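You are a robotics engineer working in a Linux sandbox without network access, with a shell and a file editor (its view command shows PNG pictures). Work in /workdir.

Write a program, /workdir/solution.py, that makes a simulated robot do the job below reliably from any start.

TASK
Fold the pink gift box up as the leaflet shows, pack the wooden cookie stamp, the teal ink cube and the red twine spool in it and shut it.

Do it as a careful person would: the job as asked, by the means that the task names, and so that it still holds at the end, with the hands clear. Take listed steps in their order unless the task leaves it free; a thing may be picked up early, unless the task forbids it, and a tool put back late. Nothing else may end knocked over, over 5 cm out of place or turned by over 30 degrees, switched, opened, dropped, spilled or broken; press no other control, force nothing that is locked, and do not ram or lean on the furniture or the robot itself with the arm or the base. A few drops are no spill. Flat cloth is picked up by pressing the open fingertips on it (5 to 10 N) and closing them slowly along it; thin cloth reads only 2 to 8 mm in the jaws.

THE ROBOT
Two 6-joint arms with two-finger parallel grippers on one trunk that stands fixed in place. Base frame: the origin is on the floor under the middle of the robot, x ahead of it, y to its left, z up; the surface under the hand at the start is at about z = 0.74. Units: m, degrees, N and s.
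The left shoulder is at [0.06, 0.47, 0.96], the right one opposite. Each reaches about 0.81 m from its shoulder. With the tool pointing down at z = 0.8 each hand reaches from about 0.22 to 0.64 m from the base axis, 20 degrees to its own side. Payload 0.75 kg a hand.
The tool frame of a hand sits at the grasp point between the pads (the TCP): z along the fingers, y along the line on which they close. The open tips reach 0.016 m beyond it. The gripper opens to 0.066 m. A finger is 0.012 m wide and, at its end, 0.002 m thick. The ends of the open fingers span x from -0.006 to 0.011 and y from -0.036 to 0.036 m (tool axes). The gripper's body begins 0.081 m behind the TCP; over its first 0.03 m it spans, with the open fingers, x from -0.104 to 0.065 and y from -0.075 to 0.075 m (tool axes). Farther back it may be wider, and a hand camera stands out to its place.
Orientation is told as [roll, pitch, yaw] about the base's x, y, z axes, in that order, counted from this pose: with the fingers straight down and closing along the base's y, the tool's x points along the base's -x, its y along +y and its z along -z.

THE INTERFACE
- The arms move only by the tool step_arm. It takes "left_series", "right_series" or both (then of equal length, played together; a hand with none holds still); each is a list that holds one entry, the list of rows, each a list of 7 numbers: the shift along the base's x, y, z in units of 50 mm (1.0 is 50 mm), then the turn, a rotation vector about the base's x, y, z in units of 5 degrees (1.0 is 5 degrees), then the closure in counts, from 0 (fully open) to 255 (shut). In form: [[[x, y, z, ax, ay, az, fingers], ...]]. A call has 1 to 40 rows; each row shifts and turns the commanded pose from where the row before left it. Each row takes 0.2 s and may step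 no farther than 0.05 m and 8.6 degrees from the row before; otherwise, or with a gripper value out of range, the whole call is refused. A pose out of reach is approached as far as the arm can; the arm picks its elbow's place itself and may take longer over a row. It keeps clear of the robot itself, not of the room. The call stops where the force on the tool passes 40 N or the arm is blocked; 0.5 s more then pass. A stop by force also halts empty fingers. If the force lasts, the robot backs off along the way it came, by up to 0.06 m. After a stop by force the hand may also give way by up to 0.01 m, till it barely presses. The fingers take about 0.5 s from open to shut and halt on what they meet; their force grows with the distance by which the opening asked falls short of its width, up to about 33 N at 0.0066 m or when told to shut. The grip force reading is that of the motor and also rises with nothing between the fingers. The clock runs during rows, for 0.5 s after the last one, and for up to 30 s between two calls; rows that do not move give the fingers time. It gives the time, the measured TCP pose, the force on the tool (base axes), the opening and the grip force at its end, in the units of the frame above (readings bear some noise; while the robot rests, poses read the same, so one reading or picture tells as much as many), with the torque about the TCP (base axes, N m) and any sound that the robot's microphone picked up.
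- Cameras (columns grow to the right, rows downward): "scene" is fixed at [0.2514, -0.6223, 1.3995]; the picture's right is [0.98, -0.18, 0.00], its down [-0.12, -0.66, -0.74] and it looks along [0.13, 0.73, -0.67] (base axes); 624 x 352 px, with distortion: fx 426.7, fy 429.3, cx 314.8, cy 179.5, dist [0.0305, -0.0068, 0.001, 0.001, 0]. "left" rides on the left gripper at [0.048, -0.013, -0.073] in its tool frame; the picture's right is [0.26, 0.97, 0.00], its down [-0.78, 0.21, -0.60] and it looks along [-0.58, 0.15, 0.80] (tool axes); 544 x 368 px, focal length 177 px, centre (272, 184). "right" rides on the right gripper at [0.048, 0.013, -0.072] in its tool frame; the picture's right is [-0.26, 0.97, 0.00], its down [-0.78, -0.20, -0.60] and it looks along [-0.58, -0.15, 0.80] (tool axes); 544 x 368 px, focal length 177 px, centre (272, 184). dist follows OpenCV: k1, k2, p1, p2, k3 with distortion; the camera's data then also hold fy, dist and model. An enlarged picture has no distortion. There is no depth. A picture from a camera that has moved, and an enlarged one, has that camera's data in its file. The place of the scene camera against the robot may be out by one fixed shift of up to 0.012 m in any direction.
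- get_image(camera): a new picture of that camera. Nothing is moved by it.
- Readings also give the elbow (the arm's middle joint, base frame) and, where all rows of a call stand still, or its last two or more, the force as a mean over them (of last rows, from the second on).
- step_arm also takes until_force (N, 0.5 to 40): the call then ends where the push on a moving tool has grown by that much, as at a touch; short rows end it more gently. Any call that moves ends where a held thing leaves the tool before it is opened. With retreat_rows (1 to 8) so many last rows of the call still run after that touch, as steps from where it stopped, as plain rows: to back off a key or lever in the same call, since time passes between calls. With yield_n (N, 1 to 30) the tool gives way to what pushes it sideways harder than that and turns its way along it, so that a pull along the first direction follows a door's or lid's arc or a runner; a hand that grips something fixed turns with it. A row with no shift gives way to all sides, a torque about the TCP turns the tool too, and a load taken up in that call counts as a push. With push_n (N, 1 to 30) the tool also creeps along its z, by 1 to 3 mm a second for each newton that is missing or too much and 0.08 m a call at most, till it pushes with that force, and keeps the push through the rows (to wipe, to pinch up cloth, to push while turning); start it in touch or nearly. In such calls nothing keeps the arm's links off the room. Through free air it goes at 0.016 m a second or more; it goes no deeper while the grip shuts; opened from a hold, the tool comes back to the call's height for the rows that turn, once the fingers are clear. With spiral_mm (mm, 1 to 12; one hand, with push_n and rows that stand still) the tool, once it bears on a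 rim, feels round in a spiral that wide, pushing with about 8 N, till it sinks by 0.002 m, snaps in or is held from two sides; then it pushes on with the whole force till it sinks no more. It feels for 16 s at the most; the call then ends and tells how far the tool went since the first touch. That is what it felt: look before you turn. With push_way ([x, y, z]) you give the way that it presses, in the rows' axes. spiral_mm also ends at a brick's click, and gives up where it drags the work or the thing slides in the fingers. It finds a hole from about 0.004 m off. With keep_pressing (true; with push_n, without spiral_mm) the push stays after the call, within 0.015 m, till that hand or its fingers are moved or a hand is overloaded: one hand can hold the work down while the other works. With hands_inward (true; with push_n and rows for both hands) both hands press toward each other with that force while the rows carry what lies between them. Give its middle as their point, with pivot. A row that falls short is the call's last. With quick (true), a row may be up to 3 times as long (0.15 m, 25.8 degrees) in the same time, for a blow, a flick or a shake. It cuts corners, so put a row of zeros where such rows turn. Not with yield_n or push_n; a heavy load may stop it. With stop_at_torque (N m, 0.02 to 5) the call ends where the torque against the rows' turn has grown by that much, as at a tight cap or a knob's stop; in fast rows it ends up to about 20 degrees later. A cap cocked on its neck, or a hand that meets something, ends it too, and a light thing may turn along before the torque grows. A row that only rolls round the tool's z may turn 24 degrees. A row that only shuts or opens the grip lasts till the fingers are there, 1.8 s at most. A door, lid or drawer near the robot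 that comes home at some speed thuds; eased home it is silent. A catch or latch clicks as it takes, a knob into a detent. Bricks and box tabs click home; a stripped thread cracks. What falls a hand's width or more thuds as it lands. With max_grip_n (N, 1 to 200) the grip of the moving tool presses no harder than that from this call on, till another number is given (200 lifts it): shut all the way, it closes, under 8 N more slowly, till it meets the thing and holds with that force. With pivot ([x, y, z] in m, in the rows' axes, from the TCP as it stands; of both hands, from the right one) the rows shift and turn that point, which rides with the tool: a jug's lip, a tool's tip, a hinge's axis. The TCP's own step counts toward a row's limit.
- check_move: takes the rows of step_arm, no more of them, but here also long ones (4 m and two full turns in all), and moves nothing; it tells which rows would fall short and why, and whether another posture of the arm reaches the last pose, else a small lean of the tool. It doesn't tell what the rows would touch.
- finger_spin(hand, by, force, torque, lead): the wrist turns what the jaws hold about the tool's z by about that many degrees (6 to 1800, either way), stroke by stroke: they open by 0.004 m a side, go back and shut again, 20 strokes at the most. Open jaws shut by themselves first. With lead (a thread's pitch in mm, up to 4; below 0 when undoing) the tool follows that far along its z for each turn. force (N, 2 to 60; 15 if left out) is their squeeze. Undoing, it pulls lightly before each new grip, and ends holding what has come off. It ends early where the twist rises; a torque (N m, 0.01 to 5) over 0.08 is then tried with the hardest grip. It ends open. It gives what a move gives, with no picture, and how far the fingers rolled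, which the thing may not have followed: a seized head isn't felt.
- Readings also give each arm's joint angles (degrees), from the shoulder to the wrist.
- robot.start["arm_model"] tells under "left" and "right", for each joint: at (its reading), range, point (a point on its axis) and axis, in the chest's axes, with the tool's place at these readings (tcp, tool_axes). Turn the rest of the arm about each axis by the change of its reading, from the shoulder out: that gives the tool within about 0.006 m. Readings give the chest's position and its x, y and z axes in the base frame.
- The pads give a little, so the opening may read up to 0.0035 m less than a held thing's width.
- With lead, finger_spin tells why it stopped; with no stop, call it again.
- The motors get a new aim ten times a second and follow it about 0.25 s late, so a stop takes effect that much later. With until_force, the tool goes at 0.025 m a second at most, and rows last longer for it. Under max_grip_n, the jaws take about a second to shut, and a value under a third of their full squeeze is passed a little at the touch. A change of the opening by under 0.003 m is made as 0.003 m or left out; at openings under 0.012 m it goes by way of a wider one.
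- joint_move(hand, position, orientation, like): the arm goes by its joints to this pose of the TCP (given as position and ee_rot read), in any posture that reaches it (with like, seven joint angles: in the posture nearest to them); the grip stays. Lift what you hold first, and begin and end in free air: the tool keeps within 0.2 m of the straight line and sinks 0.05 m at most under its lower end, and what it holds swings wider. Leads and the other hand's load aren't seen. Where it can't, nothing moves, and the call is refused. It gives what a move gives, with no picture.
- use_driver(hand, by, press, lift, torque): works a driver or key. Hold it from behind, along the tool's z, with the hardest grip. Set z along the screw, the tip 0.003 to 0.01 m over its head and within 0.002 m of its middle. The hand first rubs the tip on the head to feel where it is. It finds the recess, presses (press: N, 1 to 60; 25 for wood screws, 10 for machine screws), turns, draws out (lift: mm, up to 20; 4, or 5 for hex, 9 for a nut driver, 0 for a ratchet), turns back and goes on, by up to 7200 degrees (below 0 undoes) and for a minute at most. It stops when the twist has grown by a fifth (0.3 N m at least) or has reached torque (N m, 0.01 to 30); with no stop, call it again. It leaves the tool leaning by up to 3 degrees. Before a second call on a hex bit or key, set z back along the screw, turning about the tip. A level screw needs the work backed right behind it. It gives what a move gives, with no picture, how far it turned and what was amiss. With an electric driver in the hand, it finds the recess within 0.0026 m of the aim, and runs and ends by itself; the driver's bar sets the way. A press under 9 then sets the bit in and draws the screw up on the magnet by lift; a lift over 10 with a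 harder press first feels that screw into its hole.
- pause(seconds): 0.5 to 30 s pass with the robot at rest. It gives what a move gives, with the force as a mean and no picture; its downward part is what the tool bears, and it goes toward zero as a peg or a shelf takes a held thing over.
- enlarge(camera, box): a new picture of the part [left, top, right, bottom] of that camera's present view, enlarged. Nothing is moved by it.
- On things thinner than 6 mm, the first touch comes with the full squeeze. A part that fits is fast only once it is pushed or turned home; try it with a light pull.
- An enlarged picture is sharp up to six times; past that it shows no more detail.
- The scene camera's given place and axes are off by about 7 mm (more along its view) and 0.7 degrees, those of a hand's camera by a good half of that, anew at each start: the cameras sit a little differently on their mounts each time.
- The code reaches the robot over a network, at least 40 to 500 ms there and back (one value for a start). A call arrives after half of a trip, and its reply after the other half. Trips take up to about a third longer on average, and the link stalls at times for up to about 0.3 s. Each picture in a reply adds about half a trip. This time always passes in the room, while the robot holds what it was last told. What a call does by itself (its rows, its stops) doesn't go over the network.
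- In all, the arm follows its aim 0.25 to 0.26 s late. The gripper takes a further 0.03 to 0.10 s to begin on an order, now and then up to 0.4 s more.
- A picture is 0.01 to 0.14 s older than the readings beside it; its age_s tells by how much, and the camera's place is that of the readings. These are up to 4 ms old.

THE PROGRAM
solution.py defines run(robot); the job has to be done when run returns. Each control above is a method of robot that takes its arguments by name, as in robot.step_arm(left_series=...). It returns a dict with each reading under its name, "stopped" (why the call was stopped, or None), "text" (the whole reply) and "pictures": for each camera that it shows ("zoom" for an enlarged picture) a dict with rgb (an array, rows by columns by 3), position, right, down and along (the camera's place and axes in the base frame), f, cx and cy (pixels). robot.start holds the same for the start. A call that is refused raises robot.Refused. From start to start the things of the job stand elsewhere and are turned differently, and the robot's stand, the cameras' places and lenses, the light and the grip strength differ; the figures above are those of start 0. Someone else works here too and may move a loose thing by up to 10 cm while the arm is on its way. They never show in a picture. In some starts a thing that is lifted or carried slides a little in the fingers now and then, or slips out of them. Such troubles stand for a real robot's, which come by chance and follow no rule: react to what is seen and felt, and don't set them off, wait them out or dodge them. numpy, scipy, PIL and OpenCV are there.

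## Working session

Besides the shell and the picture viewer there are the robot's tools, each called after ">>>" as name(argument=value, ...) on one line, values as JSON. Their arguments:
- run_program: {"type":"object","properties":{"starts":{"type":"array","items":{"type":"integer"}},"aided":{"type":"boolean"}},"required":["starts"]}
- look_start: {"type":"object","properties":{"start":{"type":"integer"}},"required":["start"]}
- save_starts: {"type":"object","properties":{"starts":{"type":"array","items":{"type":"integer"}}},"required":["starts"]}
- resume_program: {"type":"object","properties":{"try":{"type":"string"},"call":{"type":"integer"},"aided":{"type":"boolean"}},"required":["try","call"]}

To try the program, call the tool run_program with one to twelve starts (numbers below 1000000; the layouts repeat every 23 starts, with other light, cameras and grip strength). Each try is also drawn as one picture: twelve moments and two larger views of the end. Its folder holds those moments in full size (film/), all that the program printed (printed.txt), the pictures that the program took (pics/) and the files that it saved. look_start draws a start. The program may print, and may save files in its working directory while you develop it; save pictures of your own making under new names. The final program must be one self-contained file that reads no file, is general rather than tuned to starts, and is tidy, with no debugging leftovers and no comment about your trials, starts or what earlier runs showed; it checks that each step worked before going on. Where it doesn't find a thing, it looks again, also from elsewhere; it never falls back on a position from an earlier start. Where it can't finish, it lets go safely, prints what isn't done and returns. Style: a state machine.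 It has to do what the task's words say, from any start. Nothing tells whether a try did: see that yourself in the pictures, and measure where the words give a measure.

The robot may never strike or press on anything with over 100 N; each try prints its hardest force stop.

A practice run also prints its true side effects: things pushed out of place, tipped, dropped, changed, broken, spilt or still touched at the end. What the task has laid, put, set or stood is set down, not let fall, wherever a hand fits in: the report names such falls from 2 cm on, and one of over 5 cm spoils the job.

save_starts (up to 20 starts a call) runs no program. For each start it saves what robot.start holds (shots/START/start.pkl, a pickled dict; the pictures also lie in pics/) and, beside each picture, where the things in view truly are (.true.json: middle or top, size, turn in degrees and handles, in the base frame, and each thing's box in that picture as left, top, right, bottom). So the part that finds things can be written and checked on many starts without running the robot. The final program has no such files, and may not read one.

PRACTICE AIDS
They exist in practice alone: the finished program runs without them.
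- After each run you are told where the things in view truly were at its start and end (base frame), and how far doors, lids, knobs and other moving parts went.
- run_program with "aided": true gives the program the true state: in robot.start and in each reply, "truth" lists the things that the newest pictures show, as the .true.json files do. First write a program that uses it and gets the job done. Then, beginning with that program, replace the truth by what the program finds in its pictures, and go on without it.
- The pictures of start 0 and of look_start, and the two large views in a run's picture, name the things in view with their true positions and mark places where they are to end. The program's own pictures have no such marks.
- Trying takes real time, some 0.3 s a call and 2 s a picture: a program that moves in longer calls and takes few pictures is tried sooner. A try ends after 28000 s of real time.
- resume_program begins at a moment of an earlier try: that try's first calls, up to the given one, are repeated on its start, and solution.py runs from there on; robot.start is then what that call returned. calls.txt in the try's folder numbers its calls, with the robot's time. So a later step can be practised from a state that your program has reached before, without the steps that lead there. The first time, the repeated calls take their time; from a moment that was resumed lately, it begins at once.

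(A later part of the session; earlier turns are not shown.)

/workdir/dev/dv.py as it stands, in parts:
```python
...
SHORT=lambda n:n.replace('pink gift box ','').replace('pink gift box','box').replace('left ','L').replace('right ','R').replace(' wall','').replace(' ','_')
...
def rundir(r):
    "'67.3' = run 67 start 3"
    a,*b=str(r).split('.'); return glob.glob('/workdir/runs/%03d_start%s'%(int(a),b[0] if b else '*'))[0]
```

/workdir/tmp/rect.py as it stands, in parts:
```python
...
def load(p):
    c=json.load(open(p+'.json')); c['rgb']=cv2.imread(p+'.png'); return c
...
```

>>> run_program(starts=[6,7,9,10,4,2], aided=true)

```text
start 6: the program ran to its end; ended at 1409 s after 662 calls; force stops 0; side effects: none; picture: runs/083_start6/film.png
truly, at the start (base frame, m): pink gift box middle [0.39, 0.233, 0.741], turned -65.0 degrees; wooden cookie stamp middle [0.623, -0.14, 0.753], turned 97.0 degrees; pink gift box inside top [0.394, 0.234, 0.743], turned -65.0 degrees; teal ink cube middle [0.548, -0.149, 0.753], turned 97.0 degrees; red twine spool middle [0.474, -0.158, 0.753], turned 97.0 degrees; pink gift box front wall middle [0.308, 0.195, 0.741], turned to 0.0 degrees (shut 90.0, open 0.0); pink gift box left front ear middle [0.261, 0.301, 0.741], turned to -0.0 degrees (shut 90.0, open 0.0); pink gift box left outer wall middle [0.338, 0.346, 0.741], turned to -0.0 degrees (shut 90.0, open 0.0); pink gift box back wall middle [0.473, 0.27, 0.741], turned to -0.0 degrees (shut 90.0, open 0.0); pink gift box right front ear middle [0.357, 0.09, 0.741], turned to -0.0 degrees (shut 90.0, open 0.0); pink gift box right outer wall middle [0.442, 0.119, 0.741], turned to -0.0 degrees (shut 90.0, open 0.0); pink gift box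 left wall top middle [0.324, 0.378, 0.741], turned to 0.0 degrees (shut 90.0, open 0.0); pink gift box left back ear middle [0.423, 0.375, 0.741], turned to 0.0 degrees (shut 90.0, open 0.0); pink gift box right wall top middle [0.457, 0.087, 0.741], turned to 0.0 degrees (shut 90.0, open 0.0); pink gift box right back ear middle [0.52, 0.164, 0.741], turned to 0.0 degrees (shut 90.0, open 0.0); pink gift box left inner wall middle [0.31, 0.409, 0.741], turned to 0.0 degrees (shut 90.0, open 0.0)
truly, at the end (base frame, m): pink gift box middle [0.359, 0.219, 0.741], turned 80.0 degrees; wooden cookie stamp middle [0.623, -0.14, 0.753], turned 97.0 degrees; pink gift box inside top [0.355, 0.22, 0.743], turned 80.0 degrees; teal ink cube middle [0.548, -0.149, 0.753], turned 97.0 degrees; red twine spool middle [0.474, -0.158, 0.753], turned 97.0 degrees; pink gift box right lid wing middle [0.327, 0.332, 0.862], turned to 0.5 degrees (shut 90.0, open 0.0); pink gift box tuck flap middle [0.317, 0.227, 0.946], turned to 0.2 degrees (shut 90.0, open 0.0); pink gift box lid middle [0.308, 0.229, 0.862], turned to 5.3 degrees (shut 90.0, open 0.0); pink gift box right wall top middle [0.375, 0.308, 0.804], turned to 92.9 degrees (shut 90.0, open 0.0); pink gift box right outer wall middle [0.376, 0.312, 0.773], turned to 89.6 degrees (shut 90.0, open 0.0); pink gift box back wall middle [0.302, 0.23, 0.773], turned to 90.7 degrees (shut 90.0, open 0.0); pink gift box left lid wing middle [0.289, 0.125, 0.862], turned to -1.9 degrees (shut 90.0, open 0.0); pink gift box front wall middle [0.417, 0.209, 0.773], turned to 90.1 degrees (shut 90.0, open 0.0); pink gift box left wall top middle [0.344, 0.131, 0.804], turned to 92.4 degrees (shut 90.0, open 0.0); pink gift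 box left inner wall middle [0.344, 0.134, 0.773], turned to 86.9 degrees (shut 90.0, open 0.0); pink gift box left outer wall middle [0.343, 0.127, 0.773], turned to 89.6 degrees (shut 90.0, open 0.0)
truly, parts that move: pink gift box front wall turns from 90 (shut) to 0 (open) degrees: 0 at the start, 0 to 154.5 on the way, 90.1 at the end; pink gift box left front ear turns from 90 (shut) to 0 (open) degrees: -0 at the start, -51.8 to 137.4 on the way, 89.5 at the end; pink gift box left outer wall turns from 90 (shut) to 0 (open) degrees: -0 at the start, -3.6 to 91.2 on the way, 89.6 at the end; pink gift box back wall turns from 90 (shut) to 0 (open) degrees: -0 at the start, -0 to 90.9 on the way, 90.7 at the end; pink gift box right front ear turns from 90 (shut) to 0 (open) degrees: -0 at the start, -26.9 to 151.8 on the way, 89.5 at the end; pink gift box right outer wall turns from 90 (shut) to 0 (open) degrees: -0 at the start, -0.1 to 90.5 on the way, 89.6 at the end; pink gift box left wall top turns from 90 (shut) to 0 (open) degrees: 0 at the start, -0.4 to 99.2 on the way, 92.4 at the end; pink gift box left back ear turns from 90 (shut) to 0 (open) degrees: 0 at the start, -2 to 162.2 on the way, 89.5 at the end
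F=62 B=71 lid=11 |351 245 -61  ~ 0.98 err 0.8 0.1 0.1 
[204 431s] set_front
     F=92 Lfe=-26 Rfe=-27 Rw=3 |351 245 -61  ~ 0.99 err 0.8 0.1 0.1 
[218 468s] fold_back_ear
     B=65 lid=19 |375 243 -34 tilt2 ~ 0.96 err -1.1 1.2 0.3 B65:-4
     B=80 lid=11 |374 245 -34  ~ 0.98 err 0.2 -0.5 0.1 
     B=87 lid=4 |373 247 -33  ~ 0.96 err 0.2 -0.1 0.2 
  cost 1.0 left ['left back ear'] post 0.98 (d0.58 pitch28 slack7) front/d405@8:8 left front ear/d405@7:8 left wing/cam@4:9
     Lbe=94 |372 249 -34  ~ 0.94 err -1.0 -1.2 -0.1 
[243 523s] fold_front_ear
     F=88 Lfe=78 |370 250 -33  ~ 0.78 err -0.5 -1.0 -0.0 
[254 551s] curl_side
     F=84 B=84 lid=7 Lo=49 Lt=26 Li=2 |364 253 -33  ~ 0.97 err -1.7 -1.4 -0.3 
[269 584s] square_walls
     B=82 |352 248 -62 tilt1 ~ 0.89 err -2.7 -0.1 0.4 
     B=87 lid=4 |352 249 -62  ~ 0.99 err -0.8 -0.5 0.6 
     F=92 Rw=-0 |352 249 -62  ~ 0.97 err -0.9 -1.0 0.1 
[291 632s] square_walls
[291 632s] roll_side
  [309] SOUND heard click, click
     Lfe=90 Lbe=90 Lo=90 Lt=93 Li=95 |348 252 -62 tilt1 ~ 0.47 0.64 0.81 err -0.1 0.9 0.1 lid4:+3 Lt93:-8
     Li=87 |349 253 -61  ~ 0.54 0.93 err -0.0 -0.6 -0.0 Lt93:-8 Li87:+8
[334 727s] fold_back_ear
     B=88 Li=95 |368 218 -189  ~ 0.99 err -0.6 -0.0 -0.3 Lt93:-8 chk 0.98/313
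     Li=87 Rbe=91 |370 217 -190  ~ 0.94 err -0.7 -1.0 -0.4 Lt93:-8 Li87:+8 chk 0.98/356
[368 806s] fold_front_ear
     Rfe=87 |370 217 -190  ~ 0.97 err 0.5 -0.7 0.0 Lt93:-8 Li87:+8
[379 833s] curl_side
     Ro=50 Rt=25 Ri=2 |372 215 -191  ~ 0.96 err 0.0 -0.8 -0.5 Lt93:-8 Li87:+8
[394 867s] square_walls
[394 867s] roll_side
  [412] SOUND heard click, click
  [415] REACH row 1: the arm can't take that pose from this posture; short by 0.0 m and 3.0 de
roll_side: a hand fell short of its way
     B=89 |370 217 -191  ~ 0.70 err 1.0 -0.8 -0.0 Lt93:-8 Li87:+8
[423 923s] roll_side
     B=91 Ro=85 Rt=50 Ri=50 |361 220 -190  ~ 0.98 0.97 0.96 err 0.8 -1.3 -0.1 B91:-4 lid3:+6 Lt92:-8 Li87:+8
[481 1041s] square_walls
[481 1041s] roll_side
     Ro=85 Rt=50 Ri=50 |360 220 -190  ~ 0.99 0.97 0.97 err 0.7 -1.3 -0.2 B91:-6 lid3:+8 Lt92:-8 Li87:+8
[540 1159s] square_walls
[540 1159s] roll_side
     Ro=85 Rt=60 Ri=45 |359 220 -191  ~ 0.97 err 2.6 -1.7 0.3 B91:-4 lid3:+5 Lt92:-7 Li87:+8
[593 1266s] square_walls
[593 1266s] roll_side
     Ro=86 Rt=50 Ri=45 |359 219 -190  ~ 0.95 0.98 0.97 err -0.2 -1.4 -0.1 Lt92:-7 Li87:+8
[652 1386s] square_walls
[652 1386s] roll_side
Not done: the step roll_side and those after it.
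[662 1409s] end, real 2749s

start 7: the program ran to its end; ended at 1268 s after 656 calls; force stops 0; side effects: none; picture: runs/083_start7/film.png
truly, at the start (base frame, m): pink gift box middle [0.352, 0.222, 0.741], turned -101.0 degrees; wooden cookie stamp middle [0.494, -0.067, 0.753], turned 164.0 degrees; pink gift box inside top [0.356, 0.221, 0.743], turned -101.0 degrees; teal ink cube middle [0.473, -0.139, 0.753], turned 164.0 degrees; red twine spool middle [0.452, -0.211, 0.753], turned 164.0 degrees; pink gift box right inner wall middle [0.314, 0.032, 0.741], turned to 0.0 degrees (shut 90.0, open 0.0); narrow kit tray middle [0.473, -0.139, 0.745], turned 164.0 degrees; pink gift box right wall top middle [0.32, 0.066, 0.741], turned to 0.0 degrees (shut 90.0, open 0.0); pink gift box right outer wall middle [0.327, 0.1, 0.741], turned to -0.0 degrees (shut 90.0, open 0.0); pink gift box right back ear middle [0.417, 0.091, 0.741], turned to 0.0 degrees (shut 90.0, open 0.0); pink gift box right front ear middle [0.242, 0.126, 0.741], turned to -0.0 degrees (shut 90.0, open 0.0); pink gift box front wall middle [0.264, 0.24, 0.741], turned to 0.0 degrees (shut 90.0, open 0.0); pink gift box right lid wing middle [0.508, 0.083, 0.741], turned to 0.0 degrees (shut 90.0, open 0.0); pink gift box back wall middle [0.441, 0.204, 0.741], turned to -0.0 degrees (shut 90.0, open 0.0); pink gift box left outer wall middle [0.377, 0.345, 0.741], turned to -0.0 degrees (shut 90.0, open 0.0); pink gift box left front ear middle [0.288, 0.354, 0.741], turned to -0.0 degrees (shut 90.0, open 0.0)
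truly, at the end (base frame, m): pink gift box right wall top middle [0.394, 0.305, 0.805], turned to 80.9 degrees (shut 90.0, open 0.0); pink gift box right lid wing middle [0.391, 0.291, 0.779], turned to 103.3 degrees (shut 90.0, open 0.0); pink gift box right outer wall middle [0.395, 0.308, 0.773], turned to 89.6 degrees (shut 90.0, open 0.0); pink gift box right inner wall middle [0.394, 0.301, 0.775], turned to 98.4 degrees (shut 90.0, open 0.0); pink gift box lid middle [0.379, 0.216, 0.802], turned to 91.4 degrees (shut 90.0, open 0.0); pink gift box back wall middle [0.322, 0.225, 0.773], turned to 90.9 degrees (shut 90.0, open 0.0); pink gift box front wall middle [0.438, 0.206, 0.773], turned to 89.3 degrees (shut 90.0, open 0.0); pink gift box left wall top middle [0.365, 0.127, 0.805], turned to 81.1 degrees (shut 90.0, open 0.0); narrow kit tray middle [0.473, -0.14, 0.745], turned 164.0 degrees; pink gift box left inner wall middle [0.365, 0.13, 0.775], turned to 98.2 degrees (shut 90.0, open 0.0); pink gift box left outer wall middle [0.364, 0.123, 0.773], turned to 89.6 degrees (shut 90.0, open 0.0)
truly, parts that move: pink gift box right inner wall turns from 90 (shut) to 0 (open) degrees: 0 at the start, 0 to 110.3 on the way, 98.4 at the end; pink gift box right wall top turns from 90 (shut) to 0 (open) degrees: 0 at the start, -0.3 to 99.7 on the way, 80.9 at the end; pink gift box right outer wall turns from 90 (shut) to 0 (open) degrees: -0 at the start, -0 to 90.4 on the way, 89.6 at the end; pink gift box right back ear turns from 90 (shut) to 0 (open) degrees: 0 at the start, -0.6 to 154.1 on the way, 89.5 at the end; pink gift box right front ear turns from 90 (shut) to 0 (open) degrees: -0 at the start, -45.4 to 142.4 on the way, 89.5 at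 the end; pink gift box front wall turns from 90 (shut) to 0 (open) degrees: 0 at the start, 0 to 152.7 on the way, 89.3 at the end; pink gift box right lid wing turns from 90 (shut) to 0 (open) degrees: 0 at the start, 0 to 172 on the way, 103.3 at the end; pink gift box back wall turns from 90 (shut) to 0 (open) degrees: -0 at the start, -0 to 91.2 on the way, 90.9 at the end
.0 -0.2 
     F=91 |355 245 -62  ~ 0.82 err -1.5 -1.7 0.1 
[282 570s] square_walls
[282 570s] roll_side
  [299] SOUND heard click, click
     Lfe=90 Lo=90 Lt=85 Li=95 |355 245 -63  ~ 0.61 0.63 0.75 err -0.9 -0.2 -0.0 lid3:+3
     lid=0 Lbe=90 Lt=81 Li=98 |357 246 -63  ~ 0.48 0.78 err -0.6 -0.4 -0.1 lid0:+3 Lt81:+4 Li98:-3
[324 655s] fold_back_ear
     B=89 |364 220 -188  ~ 0.94 err 1.3 -1.7 0.4 Lt81:+4 Li98:-3 chk 0.96/348
     Rbe=87 |366 220 -188  ~ 0.95 err 0.4 -2.1 -0.0 Lt81:+4 Li98:-3 chk 0.98/385
[361 731s] fold_front_ear
     Rfe=82 |366 219 -188  ~ 0.99 err 1.0 -1.6 0.0 Lt81:+4 Li98:-3
[370 754s] curl_side
     Ro=49 Rt=20 Ri=1 |369 218 -189  ~ 0.98 err 1.7 -3.2 0.1 Lt81:+4 Li98:-3
[385 784s] square_walls
[385 784s] roll_side
  [389] row 33 (left hand): the held thing left the tool
  [410] SOUND heard click, click
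     Rfe=90 Rbe=90 Ro=89 Rt=85 Ri=95 |369 217 -190  ~ 0.79 err 2.5 -2.1 -0.0 lid-0:+3 Lt81:+4 Li98:-3
[425 854s] fetch_item
     cube 1.08 [ 476. -132.] err 1 2 yaw 1 tilt0
[443 890s] stow_item
     B=90 |367 220 -188  ~ 0.92 err 2.1 -1.1 -0.1 lid-0:+3 Lt81:+4 Li98:-3
     cube 1.12 [262.  -9.] err 2 -1 yaw 4 tilt0
     cube 0.75 [345. 193.] err 7 -2 yaw 24 tilt0
[464 923s] fetch_item
     spool 1.08 [ 456. -205.] err 1 2 yaw -41 tilt0
[487 965s] stow_item
     Rt=81 Ri=98 |367 220 -188  ~ 0.38 0.53 0.52 err 0.9 -1.3 0.1 lid-0:+7 Lt81:+4 Li98:-3 Rt81:+4 Ri98:-4
     spool 1.09 [301. -41.] err 1 -1 yaw -3 tilt0
     spool 1.07 [345. 252.] err 1 -0 yaw 42 tilt0
[515 1012s] fetch_item
     stamp 1.17 [495. -57.] err 1 7 yaw -2 tilt0
[536 1059s] stow_item
     Rt=85 Ri=95 |367 220 -188  ~ 0.93 err 2.9 -1.4 -0.1 lid-0:+4 Lt81:+4 Li98:-3
     stamp 1.11 [351.  26.] err 1 -2 yaw -2 tilt0
     stamp 1.41 [391. 217.] err 0 -1 yaw 1 tilt0
[556 1093s] crease_tuck
     Rt=81 |368 221 -188  ~ 0.93 err 2.3 -2.3 -0.0 lid-0:+3 Lt81:+4 Li98:-3 Rt81:+4
     Rt=85 |369 220 -188  ~ 0.99 err 2.2 -2.7 -0.0 Lt81:+4 Li98:-3 chk 0.97/234
     tuck=58 |375 215 -191  ~ 0.98 err 1.4 -2.2 0.3 Lt81:+4 Li98:-3
[595 1152s] fold_right_wing
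     Lt=85 Li=95 Lw=-0 Rt=81 Ri=98 Rw=172 |378 213 -191  ~ 0.92 err -2.3 1.0 -0.0 Rt81:+4 Ri98:-3
[612 1181s] fold_left_wing
     tuck=58 Lt=81 Li=98 Lw=172 Rt=85 Ri=95 Rw=104 |381 216 -189  ~ 0.95 err 0.6 -1.6 0.0 Lt81:+4 Li98:-3
[627 1209s] shut_lid
[652 1260s] check_lid
     lid=91 tuck=88 Li=95 Lw=104 Rt=81 Ri=98 |379 219 -189  ~ 0.99 err -0.5 -2.0 0.0 Lt81:+4 Rt81:+4 Ri98:-3
The box is packed and shut.
[656 1268s] end, real 2155s

start 9: the program ran to its end; ended at 547 s after 256 calls; force stops 0; side effects: none; picture: runs/083_start9/film.png
truly, at the start (base frame, m): pink gift box middle [0.387, 0.175, 0.741], turned -71.0 degrees; wooden cookie stamp middle [0.571, -0.324, 0.753], turned 14.0 degrees; pink gift box inside top [0.391, 0.176, 0.743], turned -71.0 degrees; teal ink cube middle [0.553, -0.251, 0.753], turned 14.0 degrees; red twine spool middle [0.534, -0.178, 0.753], turned 14.0 degrees; pink gift box right front ear middle [0.341, 0.036, 0.741], turned to -0.0 degrees (shut 90.0, open 0.0); pink gift box front wall middle [0.302, 0.146, 0.741], turned to 0.0 degrees (shut 90.0, open 0.0); narrow kit tray middle [0.553, -0.251, 0.745], turned 14.0 degrees; pink gift box right outer wall middle [0.428, 0.057, 0.741], turned to -0.0 degrees (shut 90.0, open 0.0); pink gift box right inner wall middle [0.45, -0.008, 0.741], turned to 0.0 degrees (shut 90.0, open 0.0); pink gift box right wall top middle [0.439, 0.024, 0.741], turned to 0.0 degrees (shut 90.0, open 0.0); pink gift box left front ear middle [0.265, 0.256, 0.741], turned to -0.0 degrees (shut 90.0, open 0.0); pink gift box left outer wall middle [0.347, 0.293, 0.741], turned to -0.0 degrees (shut 90.0, open 0.0); pink gift box right back ear middle [0.509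, 0.094, 0.741], turned to 0.0 degrees (shut 90.0, open 0.0); pink gift box back wall middle [0.473, 0.205, 0.741], turned to -0.0 degrees (shut 90.0, open 0.0); pink gift box left wall top middle [0.335, 0.326, 0.741], turned to 0.0 degrees (shut 90.0, open 0.0)
truly, at the end (base frame, m): pink gift box middle [0.341, 0.139, 0.742], turned -86.0 degrees; wooden cookie stamp middle [0.571, -0.324, 0.753], turned 14.0 degrees; pink gift box inside top [0.345, 0.139, 0.743], turned -86.0 degrees; teal ink cube middle [0.553, -0.251, 0.753], turned 14.0 degrees; red twine spool middle [0.534, -0.178, 0.753], turned 14.0 degrees; pink gift box left inner wall middle [0.329, 0.333, 0.742], turned to -0.1 degrees (shut 90.0, open 0.0); pink gift box left wall top middle [0.331, 0.299, 0.742], turned to 0.3 degrees (shut 90.0, open 0.0); pink gift box left outer wall middle [0.334, 0.264, 0.742], turned to -0.0 degrees (shut 90.0, open 0.0); pink gift box left front ear middle [0.245, 0.249, 0.742], turned to 0.0 degrees (shut 90.0, open 0.0); pink gift box left back ear middle [0.423, 0.26, 0.742], turned to 0.1 degrees (shut 90.0, open 0.0); pink gift box left lid wing middle [0.515, 0.249, 0.758], turned to 43.6 degrees (shut 90.0, open 0.0); pink gift box right inner wall middle [0.353, -0.055, 0.742], turned to 0.0 degrees (shut 90.0, open 0.0); narrow kit tray middle [0.553, -0.251, 0.745], turned 14.0 degrees; pink gift box front wall middle [0.251, 0.133, 0.742], turned to -0.0 degrees (shut 90.0, open 0.0); pink gift box right wall top middle [0.351, -0.021, 0.742], turned to 0.1 degrees (shut 90.0, open 0.0); pink gift box back wall middle [0.432, 0.145, 0.742], turned to -0.0 degrees (shut 90.0, open 0.0)
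truly, parts that move: pink gift box right front ear turns from 90 (shut) to 0 (open) degrees: -0 at the start, -0 to 0.4 on the way, 0.4 at the end; pink gift box front wall turns from 90 (shut) to 0 (open) degrees: 0 at the start, 0 to 0 on the way, -0 at the end; pink gift box right outer wall turns from 90 (shut) to 0 (open) degrees: -0 at the start, -0 to 0.4 on the way, 0.4 at the end; pink gift box right inner wall turns from 90 (shut) to 0 (open) degrees: 0 at the start, 0 to 0 on the way, 0 at the end; pink gift box right wall top turns from 90 (shut) to 0 (open) degrees: 0 at the start, 0 to 0.1 on the way, 0.1 at the end; pink gift box left front ear turns from 90 (shut) to 0 (open) degrees: -0 at the start, -0 to -0 on the way, 0 at the end; pink gift box left outer wall turns from 90 (shut) to 0 (open) degrees: -0 at the start, -0 to -0 on the way, -0 at the end; pink gift box right back ear turns from 90 (shut) to 0 (open) degrees: 0 at the start, 0 to 0.4 on the way, 0.4 at the end
[0 0s] find_box
[6 4s] calibrate
  calib 13 misfit 0.21 [[0.9, 0.4, -0.7, -2.6, -0.5, -1.2], [0.3, 0.1, -0.2, -1.3, -1.0, -0.1]]
  gauge [5.   0.05]
[57 113s] find_items
     cube 1.15 [ 555. -255.] err -1 -3 yaw -2 tilt0
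     spool 0.99 [ 540. -178.] err 2 0 yaw -44 tilt0
     stamp 0.90 [ 576. -325.] err 2 -0 yaw -2 tilt0
[61 128s] lay_out
     B=-0 |346 192 24  ~ 0.94 err 0.4 0.6 0.3  chk 0.97/267
[76 156s] lay_out
[76 156s] crease_wing
  [88] row 4 (left hand): the held thing left the tool
     Lw=20 |345 191 23  ~ 0.94 err 0.5 0.1 0.2 F0:+4 Lw20:-8 chk 0.89/226
[97 200s] lay_out
[97 200s] crease_wing
  [109] row 4 (left hand): the held thing left the tool
     Lw=36 |348 187 22  ~ 0.94 err 0.5 0.4 0.1 F0:+4 Lw36:-12 chk 0.90/217
[118 242s] raise_back
     Lw=30 |346 177 18  ~ 0.89 err 0.1 1.6 0.0 F0:+4 Lw30:-10 chk 0.86/236
[132 272s] crease_wing
     Lw=42 |346 178 17  ~ 0.93 0.93 err 0.2 0.7 -0.0 F0:+5 Lw42:-4 chk 0.89/210
[153 317s] raise_back
     Lw=38 |347 163 13  ~ 0.94 err -0.5 1.6 0.1 F0:+7 chk 0.91/220
[167 350s] crease_wing
     Lw=42 |347 164 12  ~ 0.99 0.95 0.95 err 0.0 1.2 -0.1 F0:+5 chk 0.79/224
[193 404s] raise_back
     Lw=42 |346 151 8  ~ 0.95 err -0.1 1.2 -0.0 F-0:+8 chk 0.88/207
[207 438s] crease_wing
     Lw=44 |346 151 7  ~ 0.99 0.96 0.95 err -0.0 1.2 -0.0 F-0:+6 chk 0.88/225
[232 494s] raise_back
     Lw=44 |346 139 3  ~ 0.95 err 0.1 1.8 0.0 F-0:+9 chk 0.91/214
[246 528s] crease_wing
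Not done: the step crease_wing and those after it.
[256 547s] end, real 604s

start 10: the program crashed; ended at 1250 s after 597 calls; force stops 0; side effects: none; picture: runs/083_start10/film.png
truly, at the start (base frame, m): pink gift box middle [0.348, 0.214, 0.741], turned -71.0 degrees; wooden cookie stamp middle [0.472, -0.227, 0.753], turned 97.0 degrees; pink gift box inside top [0.351, 0.216, 0.743], turned -71.0 degrees; teal ink cube middle [0.398, -0.236, 0.753], turned 97.0 degrees; red twine spool middle [0.323, -0.245, 0.753], turned 97.0 degrees; narrow kit tray middle [0.398, -0.236, 0.745], turned 97.0 degrees; pink gift box right front ear middle [0.301, 0.076, 0.741], turned to -0.0 degrees (shut 90.0, open 0.0); pink gift box right outer wall middle [0.388, 0.096, 0.741], turned to -0.0 degrees (shut 90.0, open 0.0); pink gift box front wall middle [0.262, 0.185, 0.741], turned to 0.0 degrees (shut 90.0, open 0.0); pink gift box right wall top middle [0.399, 0.063, 0.741], turned to 0.0 degrees (shut 90.0, open 0.0); pink gift box right inner wall middle [0.41, 0.03, 0.741], turned to 0.0 degrees (shut 90.0, open 0.0); pink gift box right back ear middle [0.47, 0.133, 0.741], turned to 0.0 degrees (shut 90.0, open 0.0); pink gift box back wall middle [0.434, 0.243, 0.741], turned to -0.0 degrees (shut 90.0, open 0.0); pink gift box left front ear middle [0.226, 0.296, 0.741], turned to -0.0 degrees (shut 90.0, open 0.0); pink gift box left outer wall middle [0.307, 0.333, 0.741], turned to -0.0 degrees (shut 90.0, open 0.0); pink gift box right lid wing middle [0.552, 0.172, 0.741], turned to 0.0 degrees (shut 90.0, open 0.0)
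truly, at the end (base frame, m): wooden cookie stamp middle [0.258, -0.038, 0.749], turned 141.0 degrees; teal ink cube middle [0.343, 0.199, 0.749], turned -4.0 degrees; red twine spool middle [0.482, 0.273, 0.749], turned 97.0 degrees; pink gift box tuck flap middle [0.593, 0.346, 0.947], turned to 0.2 degrees (shut 90.0, open 0.0); pink gift box lid middle [0.589, 0.346, 0.862], turned to 1.5 degrees (shut 90.0, open 0.0); pink gift box left lid wing middle [0.578, 0.242, 0.863], turned to 1.0 degrees (shut 90.0, open 0.0); pink gift box right lid wing middle [0.6, 0.451, 0.863], turned to 0.3 degrees (shut 90.0, open 0.0); pink gift box back wall middle [0.585, 0.347, 0.773], turned to 91.1 degrees (shut 90.0, open 0.0); pink gift box left wall top middle [0.634, 0.251, 0.805], turned to 84.3 degrees (shut 90.0, open 0.0); pink gift box left outer wall middle [0.634, 0.248, 0.773], turned to 89.6 degrees (shut 90.0, open 0.0); pink gift box right outer wall middle [0.653, 0.434, 0.773], turned to 89.6 degrees (shut 90.0, open 0.0); pink gift box front wall middle [0.702, 0.335, 0.773], turned to 90.5 degrees (shut 90.0, open 0.0); narrow kit tray middle [0.397, -0.235, 0.745], turned 97.0 degrees; gift box leaflet middle [0.822, 0.18, 0.873], turned -97.0 degrees
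truly, parts that move: pink gift box right front ear turns from 90 (shut) to 0 (open) degrees: -0 at the start, -48.3 to 150.1 on the way, 89.5 at the end; pink gift box right outer wall turns from 90 (shut) to 0 (open) degrees: -0 at the start, -0.1 to 90.5 on the way, 89.6 at the end; pink gift box front wall turns from 90 (shut) to 0 (open) degrees: 0 at the start, 0 to 153.5 on the way, 90.5 at the end; pink gift box right wall top turns from 90 (shut) to 0 (open) degrees: 0 at the start, -0.2 to 99.5 on the way, 83.5 at the end; pink gift box right inner wall turns from 90 (shut) to 0 (open) degrees: 0 at the start, 0 to 113.9 on the way, 95.8 at the end; pink gift box right back ear turns from 90 (shut) to 0 (open) degrees: 0 at the start, -2.3 to 152.2 on the way, 89.5 at the end; pink gift box back wall turns from 90 (shut) to 0 (open) degrees: -0 at the start, -0 to 91.2 on the way, 91.1 at the end; pink gift box left front ear turns from 90 (shut) to 0 (open) degrees: -0 at the start, -48.3 to 142.7 on the way, 89.5 at the end
item
     cube 0.83 [ 397. -235.] err -0 1 yaw 2 tilt0
[427 913s] stow_item
     B=90 |366 223 -188  ~ 0.34 0.98 err 1.7 -0.0 -0.0 
     cube 1.07 [260. -40.] err 1 -0 yaw -2 tilt0
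     cube 1.16 [344. 199.] err 1 -0 yaw 1 tilt0
[453 962s] fetch_item
     spool 1.08 [ 324. -244.] err 2 1 yaw 35 tilt0
[475 1011s] stow_item
     Lw=1 |518 277 -126  ~ -0.55 -0.77 0.84 err 0.7 -0.1 0.1 Lw1:-3
  cost 5.4 left [] post 0.00 (d0.50 pitch39 slack26) right wing/fing84@5:-13 tuck/rail@5:-11 lid/rail@5:-8
     spool 1.08 [301.  -5.] err 1 1 yaw -13 tilt0
  cost 5.7 left [] post 0.00 (d0.50 pitch50 slack24) tuck/rail@5:-14 right wing/fing84@5:-12 lid/rail@5:-10
     spool 1.06 [482. 273.] err -0 0 yaw 26 tilt0
[502 1064s] fetch_item
     stamp 1.40 [ 472. -226.] err 1 1 yaw -1 tilt0
[521 1106s] fetch_item
     stamp 1.02 [262. -42.] err 1 -0 yaw -1 tilt0
[544 1151s] fetch_item
     stamp 1.06 [310.  36.] err -0 -1 yaw -1 tilt0
[566 1194s] stow_item
     B=91 |644 341 -186  ~ -0.90 -0.95 0.88 err 1.2 0.8 -0.0 Lw1:-3
  cost 18.4 left [] post 6.98 (d0.61 pitch71 slack-8) tuck/arm@13:-24 lid/d405@14:-10 stand/d405@2:1
     stamp 1.12 [260. -40.] err 1 -1 yaw 3 tilt0
  cost 18.4 left [] post 6.98 (d0.61 pitch71 slack-8) tuck/arm@13:-24 lid/d405@14:-10 stand/d405@2:-1
stow_item: the left hand does not reach [0.56 0.14 0.83]
     B=91 |644 341 -186  ~ 0.83 err -0.3 0.8 0.1 Lw1:-3
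[594 1246s] stow_item
     B=91 |644 341 -186  ~ 0.83 err -0.1 0.7 0.1 Lw1:-3
[597 1249s] end, real 1901s
Traceback (most recent call last):
  File "solution.py", line 3, in run
    def run(robot): play(robot)
                    ~~~~^^^^^^^
  File "/workdir/dev/dj.py", line 67, in play
    try: J.run(first)
         ~~~~~^^^^^^^
  File "/workdir/src/g_job.py", line 40, in run
    state = self.step(state)
  File "/workdir/dev/dj.py", line 31, in step
    nxt=Job.step(s,state)
  File "/workdir/src/g_job.py", line 48, in step
    return state()
  File "/workdir/src/g_job.py", line 383, in stow_item
    course = self.reach_item(body.left, item, lambda place: stow_courses(item, place, self.carton))
  File "/workdir/src/g_job.py", line 354, in reach_item
    before = self.places.pop(item)
KeyError: Item(name='wooden cookie stamp', width=40, size=40, hue=(0.385, 0.345), spot=(-20, 0), lean=4)

start 4: the program ran to its end; ended at 2554 s after 1026 calls; force stops 0; side effects: none; picture: runs/083_start4/film.png
truly, at the start (base frame, m): pink gift box middle [0.305, 0.045, 0.741], turned -90.0 degrees; wooden cookie stamp middle [0.425, -0.234, 0.753], turned 170.0 degrees; pink gift box inside top [0.309, 0.045, 0.743], turned -90.0 degrees; teal ink cube middle [0.413, -0.308, 0.753], turned 170.0 degrees; red twine spool middle [0.4, -0.382, 0.753], turned 170.0 degrees; pink gift box right outer wall middle [0.305, -0.08, 0.741], turned to -0.0 degrees (shut 90.0, open 0.0); pink gift box front wall middle [0.214, 0.045, 0.741], turned to 0.0 degrees (shut 90.0, open 0.0); pink gift box right front ear middle [0.215, -0.071, 0.741], turned to -0.0 degrees (shut 90.0, open 0.0); pink gift box back wall middle [0.395, 0.045, 0.741], turned to -0.0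 degrees (shut 90.0, open 0.0); pink gift box right wall top middle [0.304, -0.115, 0.741], turned to 0.0 degrees (shut 90.0, open 0.0); pink gift box right back ear middle [0.394, -0.072, 0.741], turned to 0.0 degrees (shut 90.0, open 0.0); pink gift box right inner wall middle [0.304, -0.149, 0.741], turned to 0.0 degrees (shut 90.0, open 0.0); pink gift box left outer wall middle [0.305, 0.17, 0.741], turned to -0.0 degrees (shut 90.0, open 0.0); pink gift box left front ear middle [0.216, 0.161, 0.741], turned to -0.0 degrees (shut 90.0, open 0.0); pink gift box left back ear middle [0.394, 0.161, 0.741], turned to 0.0 degrees (shut 90.0, open 0.0); pink gift box lid middle [0.484, 0.044, 0.741], turned to -0.0 degrees (shut 90.0, open 0.0)
truly, at the end (base frame, m): pink gift box middle [0.373, 0.215, 0.741], turned 81.0 degrees; wooden cookie stamp middle [0.425, -0.235, 0.753], turned 170.0 degrees; pink gift box inside top [0.369, 0.215, 0.743], turned 81.0 degrees; teal ink cube middle [0.343, 0.189, 0.752], turned 81.0 degrees; red twine spool middle [0.4, -0.382, 0.753], turned 170.0 degrees; pink gift box right lid wing middle [0.33, 0.328, 0.863], turned to -0.5 degrees (shut 90.0, open 0.0); pink gift box tuck flap middle [0.311, 0.225, 0.947], turned to -0.6 degrees (shut 90.0, open 0.0); pink gift box lid middle [0.313, 0.224, 0.862], turned to -0.4 degrees (shut 90.0, open 0.0); pink gift box right wall top middle [0.388, 0.304, 0.805], turned to 80.2 degrees (shut 90.0, open 0.0); pink gift box right back ear middle [0.355, 0.309, 0.772], turned to 89.5 degrees (shut 90.0, open 0.0); pink gift box right inner wall middle [0.387, 0.3, 0.775], turned to 99.0 degrees (shut 90.0, open 0.0); narrow kit tray middle [0.413, -0.308, 0.745], turned 170.0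 degrees; pink gift box back wall middle [0.315, 0.224, 0.773], turned to 89.4 degrees (shut 90.0, open 0.0); pink gift box left lid wing middle [0.295, 0.121, 0.863], turned to -2.6 degrees (shut 90.0, open 0.0); pink gift box front wall middle [0.432, 0.205, 0.773], turned to 89.3 degrees (shut 90.0, open 0.0); pink gift box left wall top middle [0.359, 0.126, 0.805], turned to 80.4 degrees (shut 90.0, open 0.0)
truly, parts that move: pink gift box right outer wall turns from 90 (shut) to 0 (open) degrees: -0 at the start, -0 to 90.4 on the way, 89.6 at the end; pink gift box front wall turns from 90 (shut) to 0 (open) degrees: 0 at the start, 0 to 152 on the way, 89.3 at the end; pink gift box right front ear turns from 90 (shut) to 0 (open) degrees: -0 at the start, -42.8 to 143.7 on the way, 89.5 at the end; pink gift box back wall turns from 90 (shut) to 0 (open) degrees: -0 at the start, -0 to 89.6 on the way, 89.4 at the end; pink gift box right wall top turns from 90 (shut) to 0 (open) degrees: 0 at the start, -0.3 to 99.6 on the way, 80.2 at the end; pink gift box right back ear turns from 90 (shut) to 0 (open) degrees: 0 at the start, -1.9 to 158.6 on the way, 89.5 at the end; pink gift box right inner wall turns from 90 (shut) to 0 (open) degrees: 0 at the start, 0 to 107.6 on the way, 99 at the end; pink gift box left outer wall turns from 90 (shut) to 0 (open) degrees: -0 at the start, -2.6 to 90.4 on the way, 89.6 at the end
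85 -61 yaw 9 tilt0
     cube 0.00 [ 304. -546.] err -35 -741 yaw 9 tilt0
     cube 0.54 [348. 196.] err 9 2 yaw -24 tilt0
next_item: the teal ink cube is not to be seen
     B=89 |368 221 -188  ~ 0.99 err 1.7 -1.2 -0.1 Lt80:+5 Li99:-4 Rt80:+5
     cube 0.00 [ 154. -446.] err -185 -641 yaw 9 tilt0
     cube 0.00 [ 274. -386.] err -65 -581 yaw 9 tilt0
     cube 0.00 [ 114. -216.] err -225 -411 yaw 9 tilt0
     cube 0.38 [345. 195.] err 6 -0 yaw 24 tilt0
     cube 0.00 [ 104. -606.] err -235 -801 yaw 9 tilt0
     cube 0.00 [154. 134.] err -185 -61 yaw 9 tilt0
     cube 0.00 [ 304. -546.] err -35 -741 yaw 9 tilt0
     cube 0.49 [351. 194.] err 12 -0 yaw -21 tilt0
next_item: the teal ink cube is not to be seen
     B=89 |368 221 -188  ~ 0.99 err 1.9 -0.6 -0.1 Lt80:+5 Li99:-4 Rt80:+5
     cube 0.00 [ 154. -446.] err -185 -641 yaw 9 tilt0
     cube 0.00 [ 274. -386.] err -65 -581 yaw 9 tilt0
     cube 0.00 [ 114. -216.] err -225 -411 yaw 9 tilt0
     cube 0.44 [348. 197.] err 10 2 yaw -21 tilt0
     cube 0.00 [ 104. -606.] err -235 -801 yaw 9 tilt0
     cube 0.00 [154. 134.] err -185 -61 yaw 9 tilt0
     cube 0.00 [ 304. -546.] err -35 -741 yaw 9 tilt0
     cube 0.51 [347. 197.] err 8 2 yaw -24 tilt0
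next_item: the teal ink cube is not to be seen
     B=89 |368 221 -188  ~ 0.99 err 1.8 -1.0 -0.1 Lt80:+5 Li99:-4 Rt80:+5
     cube 0.00 [ 154. -446.] err -185 -641 yaw 9 tilt0
     cube 0.00 [ 274. -386.] err -65 -581 yaw 9 tilt0
     cube 0.00 [ 114. -216.] err -225 -411 yaw 9 tilt0
     cube 0.43 [348. 197.] err 9 2 yaw -21 tilt0
     cube 0.00 [ 104. -606.] err -235 -801 yaw 9 tilt0
     cube 0.00 [154. 134.] err -185 -61 yaw 9 tilt0
     cube 0.00 [ 304. -546.] err -35 -741 yaw 9 tilt0
     cube 0.52 [345. 193.] err 7 -2 yaw 24 tilt0
next_item: the teal ink cube is not to be seen
     B=89 |368 221 -188  ~ 0.99 err 1.9 -0.7 -0.1 Lt80:+5 Li99:-4 Rt80:+5
     cube 0.00 [ 154. -446.] err -185 -641 yaw 9 tilt0
     cube 0.00 [ 274. -386.] err -65 -581 yaw 9 tilt0
     cube 0.00 [ 114. -216.] err -225 -411 yaw 9 tilt0
     cube 0.41 [342. 194.] err 3 -0 yaw 21 tilt0
     cube 0.00 [ 104. -606.] err -235 -801 yaw 9 tilt0
     cube 0.00 [154. 134.] err -185 -61 yaw 9 tilt0
     cube 0.00 [ 304. -546.] err -35 -741 yaw 9 tilt0
     cube 0.49 [347. 194.] err 9 -1 yaw 39 tilt0
next_item: the teal ink cube is not to be seen
     B=89 |368 221 -188  ~ 0.99 err 1.7 -1.0 -0.1 Lt80:+5 Li99:-4 Rt80:+5
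Not done: the step next_item and those after it.
[1026 2554s] end, real 3029s

start 2: the program ran to its end; ended at 1237 s after 617 calls; force stops 0; side effects: none; picture: runs/083_start2/film.png
truly, at the start (base frame, m): pink gift box middle [0.321, 0.235, 0.741], turned -66.0 degrees; wooden cookie stamp middle [0.287, -0.069, 0.753], turned -177.0 degrees; pink gift box inside top [0.325, 0.236, 0.743], turned -66.0 degrees; teal ink cube middle [0.29, -0.143, 0.753], turned -177.0 degrees; red twine spool middle [0.293, -0.218, 0.753], turned -177.0 degrees; pink gift box lid middle [0.486, 0.307, 0.741], turned to -0.0 degrees (shut 90.0, open 0.0); pink gift box back wall middle [0.404, 0.271, 0.741], turned to -0.0 degrees (shut 90.0, open 0.0); pink gift box left lid wing middle [0.444, 0.404, 0.741], turned to 0.0 degrees (shut 90.0, open 0.0); pink gift box left back ear middle [0.356, 0.377, 0.741], turned to 0.0 degrees (shut 90.0, open 0.0); pink gift box tuck flap middle [0.564, 0.342, 0.741], turned to -0.0 degrees (shut 90.0, open 0.0); pink gift box right lid wing middle [0.529, 0.211, 0.741], turned to 0.0 degrees (shut 90.0, open 0.0); pink gift box right back ear middle [0.45, 0.164, 0.741], turned to 0.0 degrees (shut 90.0, open 0.0); pink gift box left outer wall middle [0.271, 0.349, 0.741], turned to -0.0 degrees (shut 90.0, open 0.0); pink gift box left wall top middle [0.257, 0.381, 0.741], turned to 0.0 degrees (shut 90.0, open 0.0); pink gift box right outer wall middle [0.372, 0.12, 0.741], turned to -0.0 degrees (shut 90.0, open 0.0); pink gift box left inner wall middle [0.243, 0.412, 0.741], turned to 0.0 degrees (shut 90.0, open 0.0)
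truly, at the end (base frame, m): pink gift box right wall top middle [0.369, 0.313, 0.805], turned to 80.7 degrees (shut 90.0, open 0.0); pink gift box right lid wing middle [0.367, 0.3, 0.779], turned to 103.3 degrees (shut 90.0, open 0.0); pink gift box right outer wall middle [0.37, 0.317, 0.773], turned to 89.6 degrees (shut 90.0, open 0.0); pink gift box right inner wall middle [0.369, 0.309, 0.775], turned to 98.6 degrees (shut 90.0, open 0.0); pink gift box lid middle [0.356, 0.224, 0.802], turned to 91.4 degrees (shut 90.0, open 0.0); pink gift box back wall middle [0.298, 0.233, 0.773], turned to 90.9 degrees (shut 90.0, open 0.0); narrow kit tray middle [0.29, -0.143, 0.745], turned -177.0 degrees; pink gift box front wall middle [0.415, 0.215, 0.773], turned to 89.4 degrees (shut 90.0, open 0.0); pink gift box left wall top middle [0.343, 0.135, 0.805], turned to 81.5 degrees (shut 90.0, open 0.0); pink gift box left inner wall middle [0.344, 0.139, 0.775], turned to 97.7 degrees (shut 90.0, open 0.0); pink gift box left outer wall middle [0.343, 0.131, 0.773], turned to 89.6 degrees (shut 90.0, open 0.0)
truly, parts that move: pink gift box lid turns from 90 (shut) to 0 (open) degrees: -0 at the start, -1.2 to 91.4 on the way, 91.4 at the end; pink gift box back wall turns from 90 (shut) to 0 (open) degrees: -0 at the start, -0 to 91.2 on the way, 90.9 at the end; pink gift box left lid wing turns from 90 (shut) to 0 (open) degrees: 0 at the start, -22 to 172 on the way, 103.3 at the end; pink gift box left back ear turns from 90 (shut) to 0 (open) degrees: 0 at the start, -1.4 to 159.1 on the way, 89.5 at the end; pink gift box tuck flap turns from 90 (shut) to 0 (open) degrees: -0 at the start, -0 to 115.2 on the way, 88.1 at the end; pink gift box right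 lid wing turns from 90 (shut) to 0 (open) degrees: 0 at the start, -0.1 to 172 on the way, 103.3 at the end; pink gift box right back ear turns from 90 (shut) to 0 (open) degrees: 0 at the start, -1.4 to 156 on the way, 89.5 at the end; pink gift box left outer wall turns from 90 (shut) to 0 (open) degrees: -0 at the start, -0.1 to 90.5 on the way, 89.6 at the end
5 0.3 -0.1 
[214 447s] fold_front_ear
     F=85 Lfe=82 |374 239 -33  ~ 0.94 err -0.4 0.7 -0.2 
[223 473s] curl_side
     Lo=48 Lt=25 Li=1 |375 240 -33  ~ 0.99 err -0.8 0.1 0.1 
[238 504s] square_walls
     B=88 |355 241 -62  ~ 0.93 err -1.0 0.2 0.1 
     F=91 B=89 |357 240 -63  ~ 0.81 err -0.7 0.4 -0.0 
[256 544s] square_walls
[256 544s] roll_side
  [274] SOUND heard click, click
     Lfe=90 Lbe=90 Lo=90 Lt=81 Li=95 |355 241 -64  ~ 0.55 0.64 0.86 err 0.1 1.8 0.3 lid2:+3 Lt81:+4
     lid=1 Li=98 |355 242 -63  ~ 0.51 0.95 err -0.1 1.0 0.0 Lt81:+4
[299 633s] fold_back_ear
     B=89 |363 220 -188  ~ 0.95 err 0.2 0.3 0.1 Lt81:+4 chk 0.99/316
     Rbe=88 |364 219 -188  ~ 0.93 err -0.9 -0.1 -0.3 Lt81:+4 chk 0.97/370
[333 707s] fold_front_ear
     Rfe=84 |365 218 -189  ~ 0.96 err 0.2 -0.1 0.1 Lt81:+4
[344 733s] curl_side
     Ro=51 Rt=26 Ri=2 |363 220 -188  ~ 0.94 err 2.0 1.1 -0.1 Lt81:+4
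[358 764s] square_walls
[358 764s] roll_side
  [375] SOUND heard click, click
     Rfe=90 Ro=88 Rt=85 Ri=95 |362 220 -188  ~ 0.99 err 1.5 -1.7 0.0 Lt81:+4
[388 821s] fetch_item
     cube 1.09 [ 296. -147.] err -1 3 yaw -6 tilt0
[411 863s] stow_item
     B=90 |361 222 -188  ~ 0.98 err 1.4 -0.3 0.0 Lt81:+4
     cube 1.10 [401.  32.] err 1 1 yaw 1 tilt0
     cube 0.72 [337. 196.] err 7 -2 yaw 24 tilt0
[432 899s] fetch_item
     spool 1.08 [ 297. -220.] err -1 4 yaw 6 tilt0
[454 950s] stow_item
     B=90 |361 222 -188  ~ 0.99 err 1.0 -0.8 0.0 Lt81:+4
     spool 1.09 [399.  31.] err 0 -0 yaw -36 tilt0
     spool 1.08 [337. 253.] err -0 0 yaw 44 tilt0
[471 982s] fetch_item
     stamp 1.32 [295. -72.] err 0 3 yaw -3 tilt0
[494 1024s] stow_item
     B=90 |361 222 -188  ~ 0.99 err 1.4 -1.0 0.0 Lt81:+4
     stamp 0.97 [311.  33.] err 1 1 yaw -2 tilt0
     stamp 1.40 [382. 218.] err 0 -0 yaw 0 tilt0
[517 1063s] crease_tuck
     B=90 |361 222 -188  ~ 0.99 err 1.4 -0.8 0.0 Lt81:+4
     B=90 |361 222 -188  ~ 0.99 err -0.1 -0.4 0.1 Lt81:+4 chk 0.98/282
     tuck=61 |367 217 -190  ~ 0.96 err 1.9 -0.3 0.2 B90:-3 lid-0:+4 Lt82:+3
[554 1121s] fold_right_wing
     Lt=85 Li=95 Lw=-1 Rt=81 Ri=99 Rw=172 |369 214 -190  ~ 0.96 err -0.0 0.3 -0.0 Rt81:+4 Ri99:-4
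[571 1149s] fold_left_wing
     tuck=61 Lt=82 Li=98 Lw=172 Rt=85 Ri=95 Rw=104 |371 216 -189  ~ 0.94 err 2.8 -1.0 0.2 B90:-3 tuck61:+4 Lt82:+3
[587 1177s] shut_lid
[613 1228s] check_lid
     lid=91 tuck=88 Li=95 Lw=104 Rt=81 Ri=99 |369 216 -189  ~ 0.99 err -0.1 -0.1 0.1 Lt82:+3 Rt81:+4 Ri99:-4
The box is packed and shut.
[617 1237s] end, real 2150s
```

```bash
cd /workdir; cp -r src keep/src_083
cat > dev/moves.py <<'E'
"""moves.py run: calls in which the box or an item jumped"""
import sys; sys.path.insert(0,'/workdir/dev')
from dv import *
d=rundir(sys.argv[1]); log=pickle.load(open(d+'/log.pkl','rb')); S,_=pickle.load(open(d+'/states.pkl','rb')); n0=min(S)-1
a,b=(int(x) for x in sys.argv[2:4]); last={}
for n in range(max(a,n0+1),min(b,n0+len(log)-1)+1):
    name,kw,r=log[n-n0]
    for t in r.get('truth',[]):
        k=SHORT(t['name'])
        if k in('box','teal_ink_cube','red_twine_spool','wooden_cookie_stamp','narrow_kit_tray'):
            p=np.r_[np.array(t['centre'])*1e3,t['yaw']]
            if k in last and np.abs(p-last[k][1]).max()>8 and (k=='box' or len(sys.argv)>4): print(n,'(since %d)'%last[k][0],name,[x[0]+str(len(kw[x][0])) for x in kw if 'series' in x],k,p.round(),'tilt',t['tilt'],'L',np.round(r.get('left_position',[]),2),'R',np.round(r.get('right_position',[]),2))
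            last[k]=(n,p)
E
python3 dev/moves.py 83.10 400 600; grep -n "" runs/083_start10/calls.txt | sed -n '428,455p' | cut -c1-110
```

```text
444 (since 443) step_arm ['l36'] box [504. 263. 741. 142.] tilt 0 L [0.34 0.2  0.77] R [ 0.3 -0.3  1. ]
451 (since 450) step_arm ['l5'] box [518. 277. 741. 144.] tilt 0 L [0.42 0.22 0.95] R [ 0.3 -0.3  1. ]
495 (since 494) step_arm ['l40'] box [643. 341. 741.  84.] tilt 0 L [0.49 0.28 0.84] R [ 0.31 -0.3   1.  ]
428:428 917.2 s step_arm
429:429 918.4 s pause
430:430 918.6 s get_image
431:431 921.6 s step_arm
432:432 922.9 s pause
433:433 923.1 s get_image
434:434 927.5 s step_arm
435:435 928.7 s pause
436:436 928.9 s get_image
437:437 933.8 s step_arm
438:438 935.4 s step_arm
439:439 936.5 s step_arm
440:440 937.6 s step_arm
441:441 938.8 s step_arm
442:442 940.1 s step_arm
443:443 943.0 s step_arm
444:444 951.1 s step_arm
445:445 952.2 s step_arm
446:446 953.3 s step_arm
447:447 954.5 s step_arm
448:448 955.8 s step_arm
449:449 957.6 s step_arm
450:450 959.7 s step_arm
451:451 961.6 s step_arm
452:452 962.9 s pause
453:453 963.1 s get_image
454:454 966.2 s step_arm
455:455 967.1 s step_arm
```

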